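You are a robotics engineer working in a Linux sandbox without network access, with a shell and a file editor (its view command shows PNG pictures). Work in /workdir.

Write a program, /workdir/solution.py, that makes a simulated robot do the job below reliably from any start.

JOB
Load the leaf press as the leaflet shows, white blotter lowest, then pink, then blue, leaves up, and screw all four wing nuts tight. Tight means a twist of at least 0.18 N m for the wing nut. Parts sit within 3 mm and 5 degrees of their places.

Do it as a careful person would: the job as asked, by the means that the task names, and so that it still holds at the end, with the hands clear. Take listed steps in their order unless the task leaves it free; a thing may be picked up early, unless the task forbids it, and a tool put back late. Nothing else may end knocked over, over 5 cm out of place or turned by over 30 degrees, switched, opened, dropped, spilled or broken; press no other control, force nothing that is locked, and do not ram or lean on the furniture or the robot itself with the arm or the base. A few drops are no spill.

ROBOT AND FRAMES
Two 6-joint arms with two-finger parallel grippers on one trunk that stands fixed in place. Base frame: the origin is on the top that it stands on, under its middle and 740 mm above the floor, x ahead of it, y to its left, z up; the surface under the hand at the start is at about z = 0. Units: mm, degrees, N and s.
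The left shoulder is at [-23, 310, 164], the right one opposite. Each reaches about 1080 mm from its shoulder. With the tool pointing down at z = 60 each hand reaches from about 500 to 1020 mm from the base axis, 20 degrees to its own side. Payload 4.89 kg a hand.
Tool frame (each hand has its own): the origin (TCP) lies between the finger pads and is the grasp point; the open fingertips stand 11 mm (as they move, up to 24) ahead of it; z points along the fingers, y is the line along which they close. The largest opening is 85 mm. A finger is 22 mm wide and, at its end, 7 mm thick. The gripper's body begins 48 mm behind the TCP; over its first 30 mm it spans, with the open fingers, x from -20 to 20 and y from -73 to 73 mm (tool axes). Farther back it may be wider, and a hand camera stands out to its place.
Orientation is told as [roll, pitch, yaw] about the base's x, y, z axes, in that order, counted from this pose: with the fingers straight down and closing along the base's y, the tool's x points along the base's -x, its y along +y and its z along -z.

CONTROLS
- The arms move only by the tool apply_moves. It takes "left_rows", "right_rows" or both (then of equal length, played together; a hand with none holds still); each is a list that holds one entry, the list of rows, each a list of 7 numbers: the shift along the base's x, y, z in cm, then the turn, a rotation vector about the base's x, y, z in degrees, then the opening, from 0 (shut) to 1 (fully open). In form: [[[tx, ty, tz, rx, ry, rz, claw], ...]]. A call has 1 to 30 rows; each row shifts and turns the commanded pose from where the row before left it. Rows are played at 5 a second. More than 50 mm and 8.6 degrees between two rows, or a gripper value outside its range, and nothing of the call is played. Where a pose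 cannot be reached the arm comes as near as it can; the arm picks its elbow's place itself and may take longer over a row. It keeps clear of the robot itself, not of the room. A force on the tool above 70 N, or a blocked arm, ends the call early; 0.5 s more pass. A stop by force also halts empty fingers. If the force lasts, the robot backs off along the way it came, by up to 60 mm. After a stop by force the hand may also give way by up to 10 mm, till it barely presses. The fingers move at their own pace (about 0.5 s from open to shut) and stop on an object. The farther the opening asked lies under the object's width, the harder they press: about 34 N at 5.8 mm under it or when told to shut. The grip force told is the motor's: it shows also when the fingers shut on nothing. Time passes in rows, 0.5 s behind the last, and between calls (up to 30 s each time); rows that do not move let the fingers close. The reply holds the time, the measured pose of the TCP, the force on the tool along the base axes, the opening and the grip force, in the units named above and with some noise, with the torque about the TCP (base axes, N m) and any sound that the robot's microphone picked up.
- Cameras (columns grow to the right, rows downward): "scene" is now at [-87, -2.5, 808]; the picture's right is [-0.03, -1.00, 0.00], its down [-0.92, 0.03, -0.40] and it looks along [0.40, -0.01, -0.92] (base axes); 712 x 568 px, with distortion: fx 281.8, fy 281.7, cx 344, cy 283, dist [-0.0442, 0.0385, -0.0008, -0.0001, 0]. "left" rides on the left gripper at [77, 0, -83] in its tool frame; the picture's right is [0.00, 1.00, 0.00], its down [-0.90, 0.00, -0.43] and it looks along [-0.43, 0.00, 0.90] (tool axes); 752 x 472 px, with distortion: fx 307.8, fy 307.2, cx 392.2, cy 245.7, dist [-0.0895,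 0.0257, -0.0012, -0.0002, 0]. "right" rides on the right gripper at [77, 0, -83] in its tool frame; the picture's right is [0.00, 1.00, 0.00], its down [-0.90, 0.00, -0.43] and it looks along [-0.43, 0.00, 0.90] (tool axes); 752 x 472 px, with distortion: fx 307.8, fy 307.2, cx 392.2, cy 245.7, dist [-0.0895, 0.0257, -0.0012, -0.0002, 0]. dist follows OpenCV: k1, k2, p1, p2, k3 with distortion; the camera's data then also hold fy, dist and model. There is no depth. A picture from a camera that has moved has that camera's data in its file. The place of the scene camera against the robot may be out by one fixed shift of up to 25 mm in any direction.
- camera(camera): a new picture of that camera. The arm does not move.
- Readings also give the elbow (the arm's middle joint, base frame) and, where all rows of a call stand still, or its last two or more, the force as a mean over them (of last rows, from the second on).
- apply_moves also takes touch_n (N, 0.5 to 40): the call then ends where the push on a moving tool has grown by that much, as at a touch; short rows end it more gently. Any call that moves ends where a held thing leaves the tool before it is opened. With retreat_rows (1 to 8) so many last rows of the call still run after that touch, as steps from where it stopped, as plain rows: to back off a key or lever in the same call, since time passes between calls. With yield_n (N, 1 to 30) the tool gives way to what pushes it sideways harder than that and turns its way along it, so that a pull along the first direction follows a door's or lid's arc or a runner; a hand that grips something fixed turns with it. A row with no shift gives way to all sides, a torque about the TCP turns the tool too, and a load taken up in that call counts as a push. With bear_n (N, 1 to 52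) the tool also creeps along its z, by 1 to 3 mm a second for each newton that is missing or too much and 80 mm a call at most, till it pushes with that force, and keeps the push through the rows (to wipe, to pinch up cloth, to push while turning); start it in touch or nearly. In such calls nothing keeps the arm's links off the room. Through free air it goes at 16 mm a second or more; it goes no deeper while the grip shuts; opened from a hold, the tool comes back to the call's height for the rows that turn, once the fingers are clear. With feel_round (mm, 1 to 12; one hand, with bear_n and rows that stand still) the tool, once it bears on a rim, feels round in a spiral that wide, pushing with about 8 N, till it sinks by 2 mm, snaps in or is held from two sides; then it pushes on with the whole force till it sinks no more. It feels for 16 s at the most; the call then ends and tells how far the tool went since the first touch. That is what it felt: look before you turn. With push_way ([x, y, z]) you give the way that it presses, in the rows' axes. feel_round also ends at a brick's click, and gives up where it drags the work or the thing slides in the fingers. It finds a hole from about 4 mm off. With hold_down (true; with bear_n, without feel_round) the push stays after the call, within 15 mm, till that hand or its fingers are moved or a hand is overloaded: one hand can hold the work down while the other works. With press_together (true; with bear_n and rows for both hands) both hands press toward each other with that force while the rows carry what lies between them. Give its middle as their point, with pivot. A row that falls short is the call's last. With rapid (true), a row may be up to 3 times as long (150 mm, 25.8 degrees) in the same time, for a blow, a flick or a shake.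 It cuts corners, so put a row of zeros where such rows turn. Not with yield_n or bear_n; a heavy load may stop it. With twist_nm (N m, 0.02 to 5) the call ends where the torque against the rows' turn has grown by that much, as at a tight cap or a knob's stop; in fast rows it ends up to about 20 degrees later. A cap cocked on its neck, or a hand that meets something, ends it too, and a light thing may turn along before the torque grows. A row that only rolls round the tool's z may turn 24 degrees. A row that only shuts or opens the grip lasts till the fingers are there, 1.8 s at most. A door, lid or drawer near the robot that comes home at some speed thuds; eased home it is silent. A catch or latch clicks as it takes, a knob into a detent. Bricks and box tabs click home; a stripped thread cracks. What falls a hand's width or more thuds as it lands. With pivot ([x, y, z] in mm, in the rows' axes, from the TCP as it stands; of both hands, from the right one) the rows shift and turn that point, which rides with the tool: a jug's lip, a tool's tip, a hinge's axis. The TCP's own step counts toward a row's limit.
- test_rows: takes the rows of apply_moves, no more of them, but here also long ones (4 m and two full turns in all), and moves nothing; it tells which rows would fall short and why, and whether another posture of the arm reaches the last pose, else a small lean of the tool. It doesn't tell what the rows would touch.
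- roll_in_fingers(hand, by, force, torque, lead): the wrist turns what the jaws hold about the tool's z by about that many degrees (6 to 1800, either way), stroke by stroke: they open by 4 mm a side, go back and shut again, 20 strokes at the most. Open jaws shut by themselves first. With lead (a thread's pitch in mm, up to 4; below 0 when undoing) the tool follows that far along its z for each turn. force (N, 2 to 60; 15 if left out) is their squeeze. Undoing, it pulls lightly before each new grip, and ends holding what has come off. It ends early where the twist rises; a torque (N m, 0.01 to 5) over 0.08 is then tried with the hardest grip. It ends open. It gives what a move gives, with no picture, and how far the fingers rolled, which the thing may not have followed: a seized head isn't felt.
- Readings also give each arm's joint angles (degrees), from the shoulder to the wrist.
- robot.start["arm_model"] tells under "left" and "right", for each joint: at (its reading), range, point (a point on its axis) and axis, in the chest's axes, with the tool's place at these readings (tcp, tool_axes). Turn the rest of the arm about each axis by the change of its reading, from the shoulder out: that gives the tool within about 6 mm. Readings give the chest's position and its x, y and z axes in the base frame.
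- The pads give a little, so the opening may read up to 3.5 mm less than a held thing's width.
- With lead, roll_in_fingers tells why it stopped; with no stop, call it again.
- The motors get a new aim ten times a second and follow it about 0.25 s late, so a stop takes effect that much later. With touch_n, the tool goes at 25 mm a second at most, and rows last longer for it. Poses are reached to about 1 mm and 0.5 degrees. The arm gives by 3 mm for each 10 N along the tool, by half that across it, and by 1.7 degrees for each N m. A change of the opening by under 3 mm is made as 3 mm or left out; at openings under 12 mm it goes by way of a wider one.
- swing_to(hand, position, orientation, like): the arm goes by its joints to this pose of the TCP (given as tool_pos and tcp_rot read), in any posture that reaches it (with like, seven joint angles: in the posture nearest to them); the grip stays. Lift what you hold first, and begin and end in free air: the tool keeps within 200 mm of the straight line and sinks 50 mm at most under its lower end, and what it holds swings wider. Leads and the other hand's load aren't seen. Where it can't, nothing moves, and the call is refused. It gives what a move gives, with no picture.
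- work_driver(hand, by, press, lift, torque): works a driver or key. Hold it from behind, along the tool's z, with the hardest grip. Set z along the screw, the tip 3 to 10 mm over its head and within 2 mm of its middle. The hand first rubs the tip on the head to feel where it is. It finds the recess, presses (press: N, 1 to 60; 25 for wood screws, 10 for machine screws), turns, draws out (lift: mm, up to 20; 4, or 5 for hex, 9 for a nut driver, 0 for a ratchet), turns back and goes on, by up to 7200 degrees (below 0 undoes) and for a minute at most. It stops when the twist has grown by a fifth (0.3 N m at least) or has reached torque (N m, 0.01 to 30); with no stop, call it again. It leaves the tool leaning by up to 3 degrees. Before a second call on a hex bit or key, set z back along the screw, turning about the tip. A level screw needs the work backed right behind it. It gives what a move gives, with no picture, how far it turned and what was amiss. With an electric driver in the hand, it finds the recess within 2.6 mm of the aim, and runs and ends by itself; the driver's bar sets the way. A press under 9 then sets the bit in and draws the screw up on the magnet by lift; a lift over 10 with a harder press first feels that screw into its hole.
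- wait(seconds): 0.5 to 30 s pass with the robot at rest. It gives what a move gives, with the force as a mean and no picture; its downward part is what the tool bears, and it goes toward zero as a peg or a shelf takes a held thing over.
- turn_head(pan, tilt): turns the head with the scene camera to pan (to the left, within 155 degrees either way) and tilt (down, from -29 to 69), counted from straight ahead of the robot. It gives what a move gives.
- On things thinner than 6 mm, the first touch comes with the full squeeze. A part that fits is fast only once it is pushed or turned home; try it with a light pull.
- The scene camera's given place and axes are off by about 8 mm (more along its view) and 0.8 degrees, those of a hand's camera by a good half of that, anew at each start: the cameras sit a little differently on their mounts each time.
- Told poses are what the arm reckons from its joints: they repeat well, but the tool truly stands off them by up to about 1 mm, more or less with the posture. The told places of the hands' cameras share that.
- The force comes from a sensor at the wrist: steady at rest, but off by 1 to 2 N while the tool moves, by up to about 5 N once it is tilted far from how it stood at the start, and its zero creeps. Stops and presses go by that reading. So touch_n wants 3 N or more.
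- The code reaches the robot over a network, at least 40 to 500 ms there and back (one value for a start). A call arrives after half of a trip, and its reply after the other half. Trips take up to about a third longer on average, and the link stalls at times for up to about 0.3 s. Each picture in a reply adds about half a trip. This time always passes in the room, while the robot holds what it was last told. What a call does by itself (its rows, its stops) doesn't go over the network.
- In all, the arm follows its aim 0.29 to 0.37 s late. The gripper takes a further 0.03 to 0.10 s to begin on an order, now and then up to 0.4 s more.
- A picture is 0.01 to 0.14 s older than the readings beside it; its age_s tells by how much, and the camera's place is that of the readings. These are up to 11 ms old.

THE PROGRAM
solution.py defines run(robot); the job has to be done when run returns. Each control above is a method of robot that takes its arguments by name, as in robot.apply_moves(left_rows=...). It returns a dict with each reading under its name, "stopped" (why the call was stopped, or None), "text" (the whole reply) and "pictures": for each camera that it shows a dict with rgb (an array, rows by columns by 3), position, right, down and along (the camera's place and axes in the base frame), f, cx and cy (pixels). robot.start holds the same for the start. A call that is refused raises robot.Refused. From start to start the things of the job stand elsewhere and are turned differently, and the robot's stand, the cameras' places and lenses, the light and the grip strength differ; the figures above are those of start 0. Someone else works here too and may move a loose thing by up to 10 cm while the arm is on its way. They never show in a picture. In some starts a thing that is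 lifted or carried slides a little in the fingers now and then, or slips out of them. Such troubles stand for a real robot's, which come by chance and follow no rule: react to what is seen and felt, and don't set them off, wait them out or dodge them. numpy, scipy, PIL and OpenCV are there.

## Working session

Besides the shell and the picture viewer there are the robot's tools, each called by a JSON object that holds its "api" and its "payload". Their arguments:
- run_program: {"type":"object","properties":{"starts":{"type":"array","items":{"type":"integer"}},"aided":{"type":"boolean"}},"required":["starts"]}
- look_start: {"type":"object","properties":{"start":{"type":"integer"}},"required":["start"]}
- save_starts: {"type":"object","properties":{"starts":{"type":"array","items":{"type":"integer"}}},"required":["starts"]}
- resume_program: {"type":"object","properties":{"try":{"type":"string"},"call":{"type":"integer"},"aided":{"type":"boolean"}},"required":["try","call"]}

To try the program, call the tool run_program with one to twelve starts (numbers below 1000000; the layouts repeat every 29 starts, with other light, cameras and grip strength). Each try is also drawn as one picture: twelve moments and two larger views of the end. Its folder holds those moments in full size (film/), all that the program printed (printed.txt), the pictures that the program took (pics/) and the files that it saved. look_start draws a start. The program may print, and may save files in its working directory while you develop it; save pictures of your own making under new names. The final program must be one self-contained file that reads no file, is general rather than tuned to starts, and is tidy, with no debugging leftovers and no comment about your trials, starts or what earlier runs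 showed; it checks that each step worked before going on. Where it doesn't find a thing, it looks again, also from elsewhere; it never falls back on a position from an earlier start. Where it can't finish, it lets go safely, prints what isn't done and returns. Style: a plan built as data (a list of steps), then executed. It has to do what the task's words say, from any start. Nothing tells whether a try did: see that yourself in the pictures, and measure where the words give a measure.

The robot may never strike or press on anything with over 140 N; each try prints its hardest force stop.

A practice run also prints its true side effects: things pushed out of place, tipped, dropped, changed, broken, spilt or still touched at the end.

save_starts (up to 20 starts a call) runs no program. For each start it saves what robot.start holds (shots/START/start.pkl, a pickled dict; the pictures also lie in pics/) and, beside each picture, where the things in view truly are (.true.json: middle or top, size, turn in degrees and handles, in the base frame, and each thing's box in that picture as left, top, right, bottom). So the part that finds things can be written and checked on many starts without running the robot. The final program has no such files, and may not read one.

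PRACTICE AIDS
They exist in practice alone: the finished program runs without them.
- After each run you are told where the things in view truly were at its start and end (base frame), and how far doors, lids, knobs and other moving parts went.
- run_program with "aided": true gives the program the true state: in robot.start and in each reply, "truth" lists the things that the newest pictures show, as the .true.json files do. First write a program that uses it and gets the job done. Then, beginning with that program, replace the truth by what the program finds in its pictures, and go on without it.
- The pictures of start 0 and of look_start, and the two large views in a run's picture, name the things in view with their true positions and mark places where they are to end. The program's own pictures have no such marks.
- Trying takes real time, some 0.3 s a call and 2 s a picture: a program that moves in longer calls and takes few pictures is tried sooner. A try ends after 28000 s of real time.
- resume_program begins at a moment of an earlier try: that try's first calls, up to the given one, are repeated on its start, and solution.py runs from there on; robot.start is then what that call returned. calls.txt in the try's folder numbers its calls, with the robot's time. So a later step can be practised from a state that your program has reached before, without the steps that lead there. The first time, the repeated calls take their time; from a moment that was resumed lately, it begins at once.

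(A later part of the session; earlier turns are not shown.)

View /workdir/view/a.png

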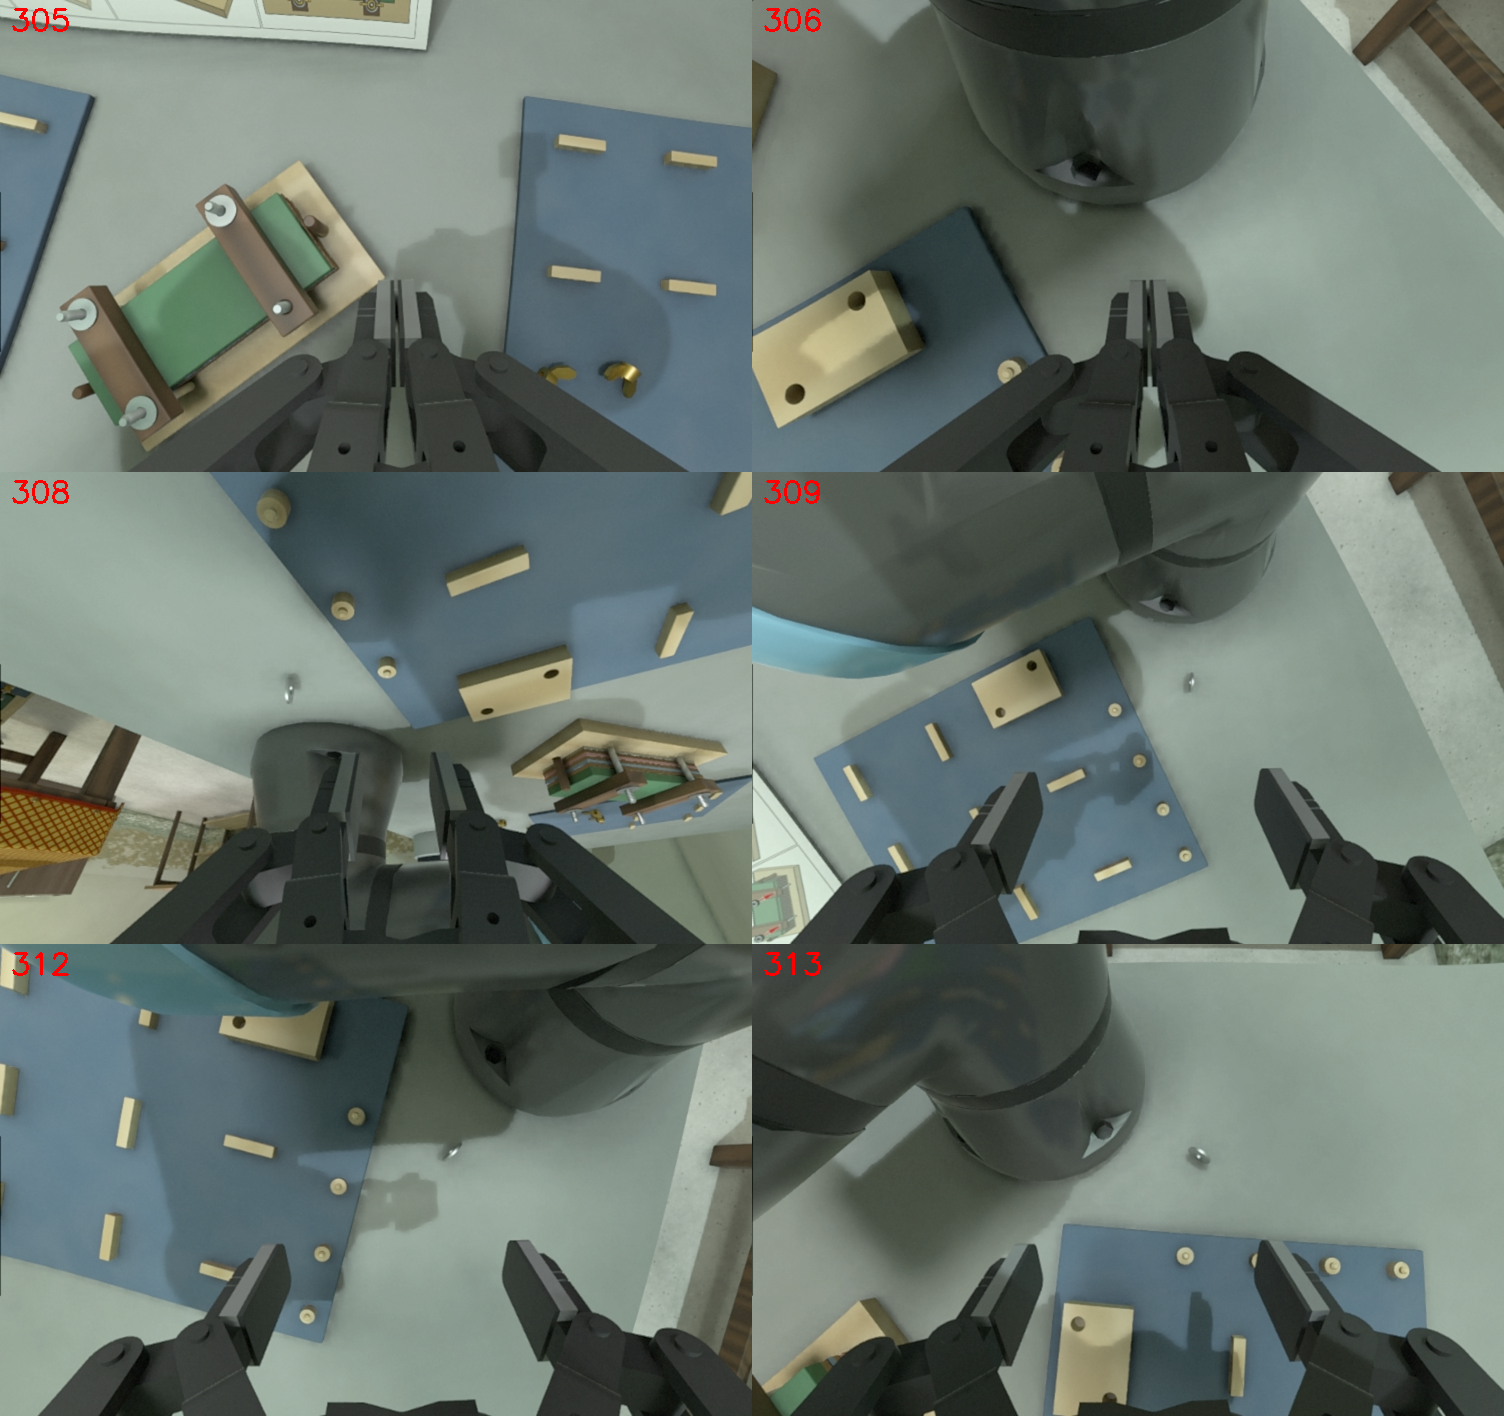

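```bash
cd /workdir; f(){ echo "=== $1"; awk -v a=$2 -v b=$3 '$1>=a && $1<=b' runs/$1/log.txt | grep -v "refit\| press \|0.7 None" | cut -c1-165 | head -${4:-22}; }; f 044_start6 1735 1752 8; f 044_start7 1548 1562 8; f 059_start30 412 470 30; f 062_start49 463 545; f 064_start36 420 600 40; f 072_start53 432 520 30;  grep -n "def upward" -A22 src/20_motion.py
```

```text
=== 044_start6
1738 p376 seen 1 [208.7 506.9 15.1] yaw 0.0 tilt 0.8 q 1.00 s 1.00 c 0.61
1741 p377 seen 2 [208.5 507. 15.] yaw 0.0 tilt 1.5 q 0.67 s 1.00 c 0.60
1743 p377 gripped 16.9 15.9 [-1. -0.9 4.4] [0.7 -0.2 0.6] False
1746 p377 DROPPED washer row 22 at [365. 289. 85.]
1747 p377 TROUBLE the washer slipped out of the left hand
1750 p378 TRUTH wide washer [361.0, 330.0, 55.0] 139.0 7 [53.0, 57.0]
1750 p378 candidate washer 1.0 [361.2 329.3 57.2] yaw -0.0 tilt 0.2
1750 p378 move [361.2 329.3 57.2] yaw -0.0 tilt 0.2 left 0 True 0 
=== 044_start7
1549 p259 seen 1 [196. 552.4 18.2] yaw -0.0 tilt 0.1 q 1.00 s 1.00 c 1.00
1552 p260 seen 2 [196.1 551.6 15.2] yaw -0.0 tilt 0.6 q 1.00 s 1.00 c 1.00
1555 p260 gripped 16.8 20.1 [-0.8 0.9 4.5] [0.1 0.4 0.9] False
1558 p260 DROPPED washer row 9 at [377. 353. 84.]
1559 p260 TROUBLE the washer slipped out of the left hand
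1562 p261 TRUTH wide washer [348.0, 423.0, 7.0] -19.0 180 [6.0, 8.0]
1562 p261 candidate washer 1.0 [348.6 422.6 7.] yaw -0.0 tilt 0.1
1562 p261 move [348.6 422.6 7.] yaw -0.0 tilt 0.1 left 0 True 0 
=== 059_start30
415 p94 seen 1 [190.1 519.5 15.] yaw -0.0 tilt 0.1 q 1.00 s 1.00 c 0.83
418 p95 seen 2 [190.1 519.5 15.] yaw 0.0 tilt 0.4 q 0.84 s 1.00 c 0.83
420 p95 gripped 16.8 18.8 [-1.4 0.7 0.6] [-0. -0.4 0.2] False
424 p96 held MOVED [-0.4 0.2 -0.1 -0.1 0. 0.] 0.52 [-2.2 -0.4 1.7 -0. -0. 0.] 0.36 [0.8 0.3 0.6 -0.2 0.1 0.] 0.8525365957811443
427 p97 held [-0.1 0. -0. -0.2 -0. 0.] 0.84 [0.2 0. -0.2 -0.2 -0. 0.] 0.83
428 p97 lined [0.4 0.2 -0.1] [-0.7 0.8 0.]
430 p97 touch [-0.1 -0.3 3.8] [0.6 -1.3 0.3]
430 p97 sunk 7.5 drop 4.8
434 p98 held [-0.7 0.2 -0.1 -0.2 0. -0.] 0.81 [-0.2 0.2 -0.4 -0.2 -0. -0.] 0.86
437 p99 held [0.3 -0.3 0. -0.2 0. -0.] 0.85 [0.6 -0.3 -0.2 -0.2 0. -0.] 0.88
439 p99 lined [0. -0.2 -0.1] [0.8 -0.4 -0.1]
441 p99 touch [-0.3 -0.2 3.] [0. -0.8 -1.5]
441 p99 sunk 6.7 drop 4.7
445 p100 held [0.3 -0.4 -0. -0.2 0. -0.] 0.88 [1. -0.4 -0.4 -0.2 0. -0.] 0.90
448 p101 held [-0.1 0.2 -0.1 -0.2 0. 0.] 0.90 [0.7 0.2 -0.5 -0.2 0. 0.] 0.95
452 p101 lined [0.5 -0.4 0.3] [0.9 1. 0.]
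454 p101 touch [0.2 0.1 4.2] [0.5 -1.5 2.1]
454 p101 sunk 8.0 drop 4.8
458 p102 held [-0.1 0.4 -0. -0.2 0. -0.] 0.90 [0.5 0.4 -0.4 -0.2 0. -0.] 0.95
461 p103 held [0. -0.2 -0.1 -0.2 0. -0.] 0.88 [0.9 -0.1 -0.6 -0.2 0. -0.] 0.92
462 p103 lined [-0. -0. 0.] [-0.1 -1.1 0.1]
465 p104 held [0.3 -0.3 0. -0.2 0. -0.] 0.90 [0.2 -0.3 0.1 -0.2 0. -0.] 0.90
466 p104 sunk 0.3 drop 4.7
470 p105 placed [50.1 32.5 56.] yaw 90.0 tilt 0.1 q 0.84 s 1.00 c 1.00
=== 062_start49
466 p106 seen 1 [187.7 603.2 18.1] yaw -0.0 tilt 0.2 q 1.00 s 1.00 c 0.96
469 p107 seen 2 [188.1 602.2 15.] yaw -0.0 tilt 0.8 q 1.00 s 1.00 c 0.96
471 p107 gripped 16.8 16.3 [-0.3 -0.9 -0.1] [0.2 1.1 -0.1] False
474 p107 stopped: stopped in row 9 (left hand): the held thing left the tool; the commanded pose is now the measured one 13.3 0.2
474 p107 TROUBLE the washer slipped out of the left hand
480 p109 candidate washer 1.0 [315.7 609.2 7.] yaw -0.0 tilt 0.8
483 p110 move [315.7 609.2 7.] yaw -0.0 tilt 0.8 left -18 True 0 0
487 p111 seen 1 [315.8 609. 7.1] yaw -0.0 tilt 0.3 q 1.00 s 1.00 c 1.00
490 p112 seen 2 [315.8 609.2 6.8] yaw -0.0 tilt 0.4 q 1.00 s 1.00 c 0.75
493 p112 weak 9.0 0.7
494 p112 weak 9.0 0.1
495 p112 weak 6.6 0.1
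496 p112 weak 0.0 11.5
496 p112 gripped 0.0 11.5 [0.3 -0.7 4.7] [-0. -0.7 0.4] True
497 p112 TROUBLE the fingers did not close on the washer
504 p114 candidate washer 1.0 [315.7 609.8 6.7] yaw -0.0 tilt 0.5
507 p115 move [315.7 609.8 6.7] yaw -0.0 tilt 0.5 left 18 True 0 0
511 p116 seen 1 [316.6 610.4 9.8] yaw -0.0 tilt 0.4 q 1.00 s 1.00 c 0.93
514 p117 seen 2 [315.7 609.8 6.8] yaw 0.0 tilt 0.6 q 1.00 s 1.00 c 0.93
518 p117 weak 12.9 0.1
519 p117 weak 9.8 0.0
520 p117 weak 5.1 0.9
=== 064_start36
422 p94 seen 1 [197.7 502.5 15.1] yaw -0.0 tilt 0.5 q 0.97 s 1.00 c 0.98
425 p95 seen 2 [197.6 502.5 15.1] yaw -0.0 tilt 0.4 q 0.97 s 1.00 c 0.85
428 p95 gripped 18.0 18.8 [-2.9 -0.8 1.8] [-0.4 0.3 -0.] False
431 p95 stopped: stopped in row 30 (left hand): the held thing left the tool; the commanded pose is now the measured one 11.2 0.1
431 p95 TROUBLE the washer slipped out of the left hand
437 p97 candidate washer 0.98 [277.3 343.1 1.] yaw -0.0 tilt 0.0
440 p98 move [277.3 343.1 1.] yaw -0.0 tilt 0.0 left 18 True 0 0
444 p99 seen 1 [277.6 343.1 1.] yaw -0.0 tilt 0.0 q 1.00 s 1.00 c 1.00
447 p100 seen 2 [277.5 343. 0.9] yaw -0.0 tilt 0.2 q 1.00 s 1.00 c 0.92
450 p100 stopped: stopped in row 2 (left hand): the held thing left the tool; the commanded pose is now the measured one 13.2 0.1
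450 p100 weak 13.2 0.1
451 p100 weak 8.4 0.0
452 p100 weak 8.4 0.1
453 p100 weak 2.8 0.0
453 p100 gripped 2.8 0.0 [-2.3 -1.4 1.1] [0.7 0.4 1.5] True
454 p100 TROUBLE the fingers did not close on the washer
461 p102 candidate washer 1.0 [277. 344.2 1.] yaw -0.0 tilt 0.1
464 p103 move [277. 344.2 1.] yaw -0.0 tilt 0.1 left -18 True 0 0
469 p104 seen 1 [277.3 344.4 0.9] yaw 0.0 tilt 0.5 q 1.00 s 1.00 c 1.00
472 p105 seen 2 [277.4 344.4 1.1] yaw 0.0 tilt 0.8 q 0.97 s 1.00 c 1.00
476 p105 weak 14.4 2.3
477 p105 weak 12.8 2.2
478 p105 weak 5.2 1.5
479 p105 gripped 0.0 23.2 [0.5 -1.7 11.5] [1.5 0.9 0.5] True
480 p105 TROUBLE the fingers did not close on the washer
488 p107 candidate washer 1.0 [274.8 345.3 3.8] yaw -0.0 tilt 0.0
491 p108 move [274.8 345.3 3.8] yaw -0.0 tilt 0.0 left 18 False 0 0
495 p109 seen 1 [275.3 345.1 1.] yaw 0.0 tilt 0.1 q 1.00 s 1.00 c 0.98
498 p110 seen 2 [275.4 345.3 1.3] yaw 0.0 tilt 0.4 q 1.00 s 1.00 c 0.86
501 p110 weak 12.8 0.1
502 p110 weak 10.0 0.1
503 p110 weak 0.0 0.2
504 p110 gripped 0.0 23.2 [-4.1 -0.4 8.6] [0.8 -0.9 0.2] True
505 p110 TROUBLE the fingers did not close on the washer
512 p112 candidate washer 1.0 [274.3 344.4 0.9] yaw -0.0 tilt 0.0
515 p113 move [274.3 344.4 0.9] yaw -0.0 tilt 0.0 left 18 True 0 0
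519 p114 seen 1 [274.6 344.9 1.] yaw -0.0 tilt 0.2 q 1.00 s 1.00 c 1.00
522 p115 seen 2 [274.6 344.8 0.9] yaw -0.0 tilt 0.4 q 1.00 s 1.00 c 0.98
525 p115 stopped: stopped in row 1 (left hand): the held thing left the tool; the commanded pose is now the measured one 13.2 0.1
525 p115 weak 13.2 0.1
=== 072_start53
434 p94 seen 1 [194.5 517.1 15.] yaw -0.0 tilt 0.2 q 1.00 s 1.00 c 0.96
437 p95 seen 2 [194.4 517.2 14.9] yaw -0.0 tilt 0.3 q 0.86 s 1.00 c 0.96
439 p95 gripped 18.1 21.6 [0.6 0.8 0.5] [0.5 -0.1 -0.1] False
442 p95 stopped: stopped in row 24 (left hand): the held thing left the tool; the commanded pose is now the measured one 13.1 0.0
442 p95 TROUBLE the washer slipped out of the left hand
448 p97 candidate washer 1.0 [334. 318.9 1.1] yaw 0.0 tilt 0.2
451 p98 move [334. 318.9 1.1] yaw 0.0 tilt 0.2 left 18 True 0 0
456 p99 seen 1 [334.4 319. 1.] yaw -0.0 tilt 0.3 q 1.00 s 1.00 c 1.00
459 p100 seen 2 [334.3 318.9 0.9] yaw -0.0 tilt 0.6 q 1.00 s 1.00 c 1.00
462 p100 stopped: stopped in row 2 (left hand): the held thing left the tool; the commanded pose is now the measured one 12.7 0.0
462 p100 weak 12.7 0.0
463 p100 weak 9.7 0.0
464 p100 weak 5.5 0.1
465 p100 gripped 0.0 22.4 [0.8 -0.4 0.5] [1.5 0.9 0.6] True
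466 p100 TROUBLE the fingers did not close on the washer
473 p102 candidate washer 1.0 [334. 318.8 1.] yaw -0.0 tilt 0.0
476 p103 move [334. 318.8 1.] yaw -0.0 tilt 0.0 left -18 True 0 0
481 p104 seen 1 [334.1 319.1 1.] yaw 0.0 tilt 0.3 q 1.00 s 1.00 c 0.99
484 p105 seen 2 [334.1 319.1 1.] yaw 0.0 tilt 0.7 q 1.00 s 1.00 c 0.98
490 p105 gripped 16.3 20.7 [-0.6 -0.5 3.7] [-0.4 0. -0.6] True
494 p106 held [1.6 -0.4 0. 0.6 -0.1 -0.] 0.90 [-0.1 -0.3 -2. -0.9 -0. 0.] 0.91
497 p107 held [-0.3 -0.3 0. 1.3 -0. -0.] 0.97 [0.5 -0.3 -0.4 -1.1 -0. 0.] 1.00
498 p107 lined [-0.1 -0. -0.] [0.7 1.1 -0.2]
500 p107 touch [0.1 0.1 1.8] [0.5 0. 0.4]
501 p107 touch [0. 0. 1.8] [0.9 0.1 0.6]
502 p107 touch [0. 0. 1.8] [0.7 -0.2 0.7]
502 p107 sunk 9.8 drop 0.5
506 p108 held [-0.2 -0.4 0. 0.7 -0.1 -0.] 1.00 [0.5 -0.4 -0.7 -0.5 -0.1 0.] 0.97
509 p109 held [0.2 0.3 0. 0.5 -0.1 0.] 0.91 [0.3 0.2 -0.9 -0. -0. 0.] 0.95
510 p109 lined [-0.3 0. 0.4] [0.8 -0.8 0.1]
90:    def upward(self, pose):
91-        """The shift by which a hand gains a mm in height.  If it points at a foot nearby, it backs away as it rises."""
92-        feet = self.feet - pose[:3, 3] * (1, 1, 0)
93-        cramped = np.any((np.linalg.norm(feet, axis=1) < 190) & (feet @ pose[:3, 2] > 0))
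94-        return np.append(pose[:2, 2] / min(pose[2, 2], -0.6) * cramped, 1)
95-
96-    def raised(self, pose, height):
97-        return shift(*self.upward(pose) * height) @ pose
98-
99-    def lifted(self, pose, opening, load=None):
100-        """The pose above from which the hand can travel over everything on the table."""
101-        points, radii = hand_balls(opening)
102-        lowest = (apply(pose, points)[:, 2] - radii).min()
103-        if load is not None:
104-            lowest = min(lowest, apply(pose, load)[:, 2].min())
105-        return self.raised(pose, max(0.0, TRAVEL_FLOOR + 4 - lowest))
106-
107-    def routes(self, arm, start, end, opening):
108-        """Lists of closely spaced poses from one joint vector to another, clear of robot and room."""
109-        other, load = self.other(arm).capsules(self.other(arm).joints), arm.load()
110-
111-        def room(joints):
112-            own, free, _ = arm.clearance(joints, opening, other, load=load)
```

```bash
cd /workdir; cp -r src /tmp/src_073; cat src/00_head.py | sed -n 1,140p; cat dev/n1.py dev/r1.py dev/build.sh
```

```text
"""Load the leaf press as the leaflet shows and screw its four wing nuts tight.

The job is the list PLAN at the end of this file.  Above it stand, in this order: geometry, the
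arms' kinematics and clearance, motion, vision, and the skills that the plan's steps use.
Lengths are in mm and angles in degrees; a pose is a 4 x 4 matrix in the robot's base frame.
"""
import copy
import itertools
from collections import Counter
from contextlib import contextmanager, suppress
from dataclasses import dataclass, field, replace

import cv2
import numpy as np
from scipy import ndimage
from scipy.spatial.transform import Rotation


class Trouble(Exception):
    """Something did not work; the step may be tried again."""


# ---------------------------------------------------------------------------------- geometry

X, Y, Z = np.eye(3)
FINGERS_DOWN = np.diag([-1.0, 1.0, -1.0, 1.0])


def shift(x=0.0, y=0.0, z=0.0):
    pose = np.eye(4)
    pose[:3, 3] = x, y, z
    return pose


def turn(vector):
    """The pose that turns by a rotation vector."""
    pose = np.eye(4)
    pose[:3, :3] = Rotation.from_rotvec(vector, degrees=True).as_matrix()
    return pose


def nudge(step):
    """The pose of a shift (three numbers) and a rotation vector (three more)."""
    return shift(*step[:3]) @ turn(step[3:6])


def flat(x, y, z, yaw):
    return shift(x, y, z) @ turn(Z * yaw)


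def pointing(yaw, lean=0.0):
    """Tool axes that lean about the closing line; a lean over 0 has the camera on the upper side."""
    return turn(Z * yaw) @ turn(Y * lean) @ FINGERS_DOWN


def inverse(pose):
    return np.linalg.inv(pose)


def apply(pose, points):
    return np.asarray(points, float) @ pose[:3, :3].T + pose[:3, 3]


def between(start, end):
    """The shift and the rotation vector, in base axes, that lead from one pose to another."""
    spin = Rotation.from_matrix(end[:3, :3] @ start[:3, :3].T).as_rotvec(degrees=True)
    return end[:3, 3] - start[:3, 3], spin


def gap(start, end):
    """Distance and angle between two poses."""
    return tuple(np.linalg.norm(part) for part in between(start, end))


def yaw_of(pose):
    return np.degrees(np.arctan2(pose[1, 0], pose[0, 0]))


def tilt_of(pose):
    return np.degrees(np.arccos(np.clip(pose[2, 2], -1, 1)))


def wrap(angle, period=360.0):
    return (angle + period / 2) % period - period / 2


def nearest_half_turn(pose, like):
    return min((pose @ turn(Z * half) for half in (0, 180)), key=lambda turned: gap(turned, like)[1])


def unit(vectors):
    return vectors / np.maximum(np.linalg.norm(vectors, axis=-1, keepdims=True), 1e-9)


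def segment_distance(points, starts, ends):
    """Distances from points (..., n, 3) to segments (..., m, 3), as (..., n, m)."""
    along = (ends - starts)[..., None, :, :]
    offset = points[..., :, None, :] - starts[..., None, :, :]
    share = (offset * along).sum(-1) / np.maximum((along * along).sum(-1), 1e-9)
    return np.linalg.norm(offset - np.clip(share, 0, 1)[..., None] * along, axis=-1)


def box_distance(points, boxes):
    """Signed distance from points (..., 3) to the nearest of the boxes (middle pose, size)."""
    nearest = np.full(points.shape[:-1], 1e3)
    for middle, size in boxes:
        out = np.abs((points - middle[:3, 3]) @ middle[:3, :3]) - np.asarray(size) / 2
        nearest = np.minimum(nearest, np.linalg.norm(np.maximum(out, 0), axis=-1) + np.minimum(out.max(-1), 0))
    return nearest

ATTEMPTS=12
def run(robot):
    w=Worker(Tap(robot),WANTED); Tap.rig=w.rig
    try:
        for i,step in list(enumerate(PLAN[:3]))+[(18+j,replace(s,skill=Worker.place)) for j,s in enumerate(PLAN[18:22])]:
            log('STEP',i,step)
            if not w.persist(step): print('GAVE UP',i,step); break
            w.rig.play(w.rig.arms[0],[]); save(w,f's{i+1}')
        else: print('ALL DONE')
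        w.persist(Worker.recover); w.persist(Worker.withdraw); save(w,'end')
    except Exception: crashed(w)
WANTED=Counter(step.kind for step in PLAN if step.kind and step.skill is not Worker.tighten)
def steps(w,first=0,last=99):
    try:
        for i,step in list(enumerate(PLAN))[first:last]:
            log('STEP',i,step)
            if not w.persist(step): print('GAVE UP',i,step); break
            w.rig.play(w.rig.arms[0],[]); save(w,f's{i+1}')
        else: print('ALL DONE')
        w.persist(Worker.recover); w.persist(Worker.withdraw); save(w,'end')
    except Exception: crashed(w)
    log('real',{k:round(v) for k,v in Tap.real.items()},round(time.time()-Tap.t0))
def run(robot):
    w=Worker(Tap(robot),WANTED); Tap.rig=w.rig; steps(w)
#!/bin/bash
cd /workdir; cat src/*.py "$@" > solution.py; cat src/*.py > dev/lib.py; python3 -m py_compile solution.py
```

```bash
cd /workdir; cat src/80_plan.py; sed -n 210,300p src/55_planner.py; cat dev/drop.py
```

```text
# -------------------------------------------------------------------------------------- plan

@dataclass(frozen=True)
class Step:
    """One thing to do: a skill and, for a part, its kind and its seat in the press's frame."""
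    skill: callable
    kind: Kind = None
    place: tuple = (0.0, 0.0)
    height: float = 0.0
    yaw: float = 0.0

    def __str__(self):
        verb = self.skill.__name__.replace("_", " ")
        return verb if self.kind is None else f"{verb}: {self.kind.name} at {self.place}, {self.height} mm up"

    def __call__(self, worker):
        self.skill(worker, *([self] if self.kind else []))

    def seats(self):
        turns = range(0, 360, 30) if self.kind.round or self.kind is NUT else (0, 180)
        return [flat(*self.place, self.height, self.yaw + more) for more in turns]

    def is_built(self, bench):
        return any(part.kind is self.kind and np.allclose(part.pose[:2, 3], self.place)
                   and part.pose[2, 3] > self.height - (99 if self.kind is NUT else 1) for part in bench.built)


PLAN = [
    Step(Worker.find_press),
    Step(Worker.calibrate_cameras),
    Step(Worker.find_parts),
    *(Step(Worker.place, STOP, hole, 3) for hole in STOP_HOLES),
    Step(Worker.place, WHITE_BLOTTER, height=14),
    Step(Worker.place, CARD, height=17),
    Step(Worker.place, PINK_BLOTTER, height=21),
    Step(Worker.place, CARD, height=24),
    Step(Worker.place, BLUE_BLOTTER, height=28),
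    Step(Worker.place, CARD, height=31),
    Step(Worker.place, PLATE, height=35),
    *(Step(Worker.place, BATTEN, (x, 0.0), 44, yaw=90) for x in (50.0, -50.0)),
    *(Step(Worker.place, WASHER, stud, 56) for stud in STUDS),
    *(Step(Worker.run_down, NUT, stud, 63) for stud in STUDS),
    *(Step(Worker.tighten, NUT, stud, 63) for stud in STUDS * 2),     # the second round proves the first
]


def run(robot):
    wanted = Counter(step.kind for step in PLAN if step.kind and step.skill is not Worker.tighten)
    worker = Worker(robot, wanted)
    left = list(itertools.dropwhile(worker.persist, PLAN))
    worker.persist(Worker.recover)
    worker.persist(Worker.withdraw)
    if left:
        print("Not done:", *left, sep="\n  ")
    else:
        print("The press is loaded and its wing nuts are tight.")
            top = np.append(part.middle()[:2], apply(part.pose, part.kind.points())[:, 2].max())
            tops = [top, *(top + circle(5.0, 0, 6))]
        return [(abs(lean) + 20 * bool(rank),
                 shift(*top) @ pointing(yaw_of(part.pose) + yaw, lean) @ shift(z=-tip_reach(0)))
                for (rank, top), yaw, lean in itertools.product(enumerate(tops), range(0, 360, 45), (0, 15, -15))], way

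    def shoves(self, part, way):
        """Poses (cost, pose) of shut fingers that stand behind a part, and the shift that takes it along a way."""
        ahead, middle = unit(way), part.middle()
        behind = ((middle - apply(part.pose, part.kind.points())) @ ahead).max() + FINGER_THICKNESS + 4
        track = np.linspace(middle - (behind + FINGER_THICKNESS) * ahead, middle + way, 30)
        start = (middle - behind * ahead) * (1, 1, 0) + (self.bench.floor(track, []).max() + 1.5) * Z
        starts = []
        for side, lean in itertools.product((90, -90), LEANS[:1] + LEANS[3:]):
            pose = pointing(np.degrees(np.arctan2(ahead[1], ahead[0])) + side, lean)
            corner = np.array([-np.sign(pose[2, 0].round(3)) * FINGER_WIDTH / 2, 0, tip_reach(0)])
            starts.append((abs(lean), shift(*start) @ pose @ shift(*-corner)))
        return starts, way + (behind - 10) * ahead

    def freeing(self, part, seats, strokes):
        """For a part that no fingers get round: a hand, its pose, and the shift by which it frees the part."""
        boxes, known, tried, fallback = self.bench.boxes(part), {}, Counter(), None

        def cost(arm, pose):
            key = arm.name, pose.round(1).tobytes()
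            if key not in known:
                known[key] = self.room_cost(arm, [shift(z=3) @ pose], 0, boxes)
            return known[key]
        for way, end in self.clear_ways(part, boxes):
            heading = tuple(unit(way).round(2))
            tried[heading] += 1
            if tried[heading] not in (1, 4):
                continue
            starts, way = strokes(part, way)
            ranked = sorted(((more + cost(arm, pose), arm, pose) for more, pose in starts for arm in self.rig.arms),
                            key=lambda entry: entry[0])
            clear = ((arm, pose, way) for total, arm, pose in ranked[:8] if total < np.inf and self.room_cost(
                arm, [shift(z=3) @ step for step in straight(pose, shift(*way) @ pose, 20)], 0, boxes) < np.inf)
            stroke = next(clear, None)
            if stroke and self.next_move(Part(part.kind, end), seats, 1, boxes=boxes):
                return stroke
            fallback = fallback or stroke
        return fallback

    def stroke(self, nut, most):
        """The hand, its pose over the flats of the wings, and the angle for the next stroke at a nut on its stud."""
        x, y, z = nut.pose[:3, 3]
        height = max(z + BOSS_TOP, STUD_TOP) + 2 + tip_reach(WING_THICKNESS)
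        starts = [self.bench.press.pose @ shift(x, y, height) @ pointing(yaw_of(nut.pose) + more) for more in (90, 270)]
        boxes = self.bench.boxes(nut)
        arms = sorted(self.rig.arms, key=lambda arm: arm.parking is not None)
        for guard, angle, arm in itertools.product((SAFE_GUARD, GUARD), (most, most * 2 / 3, most / 3), arms):
            costs = [self.room_cost(arm, [start, *rolled(start, angle, 30)], CLEAR_OF_WINGS, boxes, guard)
                     for start in starts]
            if min(costs) < np.inf:
                return arm, starts[np.argmin(costs)], angle
        self.refused.clear()
        raise Trouble("no hand has room to turn the wing nut")

import random
ATTEMPTS=14
class Drop: at=None; kind=None
_play=Rig.play
def play(self,arm,poses,opening=None,rest=0,**options):
    poses=list(poses)
    if arm.held and Drop.at is not None and not options and opening is None or (arm.held and Drop.at is not None and not options and len(poses)>2):
        if Drop.at<len(poses):
            k=Drop.at; Drop.at=None
            seq=(poses+poses[-1:]*2)[:k+2][-0:]
            rows=rows_of(arm.pose,seq,arm.asked)
            for r in rows[k:]: r[6]=min(1,(arm.held.width+12)/85)
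            for f in range(0,len(rows),30): self.note(self.robot.apply_moves(**{arm.name+'_rows':[rows[f:f+30]]}))
            log('DROPPED',arm.held.kind.name,'row',k,'at',arm.held.moved(arm.pose).middle().round()); Drop.kind=arm.held.kind; Drop.seen=set()
            return _play(self,arm,[],rest=1)
        Drop.at-=len(poses)
    return _play(self,arm,poses,opening,rest,**options)
Rig.play=play
NAMES={'white blotter':'ivy','pink blotter':'fern','blue blotter':'willow','drying card':'card','pressing plate':'plate','clamp batten':'batten','washer':'washer','end stop':'stop','wing nut':'nut'}
_snap=Scout.snap
def snap(self,arm):
    out=self.rig.robot.camera(camera=arm.name)
    T=out.get('truth') or []
    T=T['things'] if isinstance(T,dict) else T
    with open('truth.pkl','ab') as h: pickle.dump((Tap.pics,T),h)
    if Drop.kind and not arm.held:
        for t in T:
            if NAMES[Drop.kind.name] in t['name']:
                key=tuple(np.round(np.array(t['centre'])/3))
                if key not in Drop.known: log('   TRUTH',t['name'],t['centre'],t['yaw'],t['tilt'],t['foot_top_z'])
    for t in T: Drop.known.add(tuple(np.round(np.array(t['centre'])/3)))
    return Picture(out['pictures'][arm.name],arm)
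Drop.known=set()
Scout.snap=snap
def run(robot):
    w=Worker(Tap(robot),WANTED); Tap.rig=w.rig; rnd=random.Random(time.time()); fails=[]
    try:
        for i,step in list(enumerate(PLAN))[:LAST]:
            log('STEP',i,step); Drop.kind=None
            if time.time()-Tap.t0>2100: break
            if step.kind:
                step=replace(step,skill=Worker.place); Drop.at=rnd.randrange(5,34)
            if not w.persist(step):
                log('GAVE UP',i,step); fails.append(i); save(w,f'f{i}')
                if not step.kind or len(fails)>1: break
                w.persist(Worker.recover); w.bench.built.append(Part(step.kind,step.seats()[0]))
            w.rig.play(w.rig.arms[0],[]); save(w,f's{i+1}')
        print('FAILED',fails)
    except Exception: crashed(w)
    log('real',{k:round(v) for k,v in Tap.real.items()},round(time.time()-Tap.t0))
LAST=20
```

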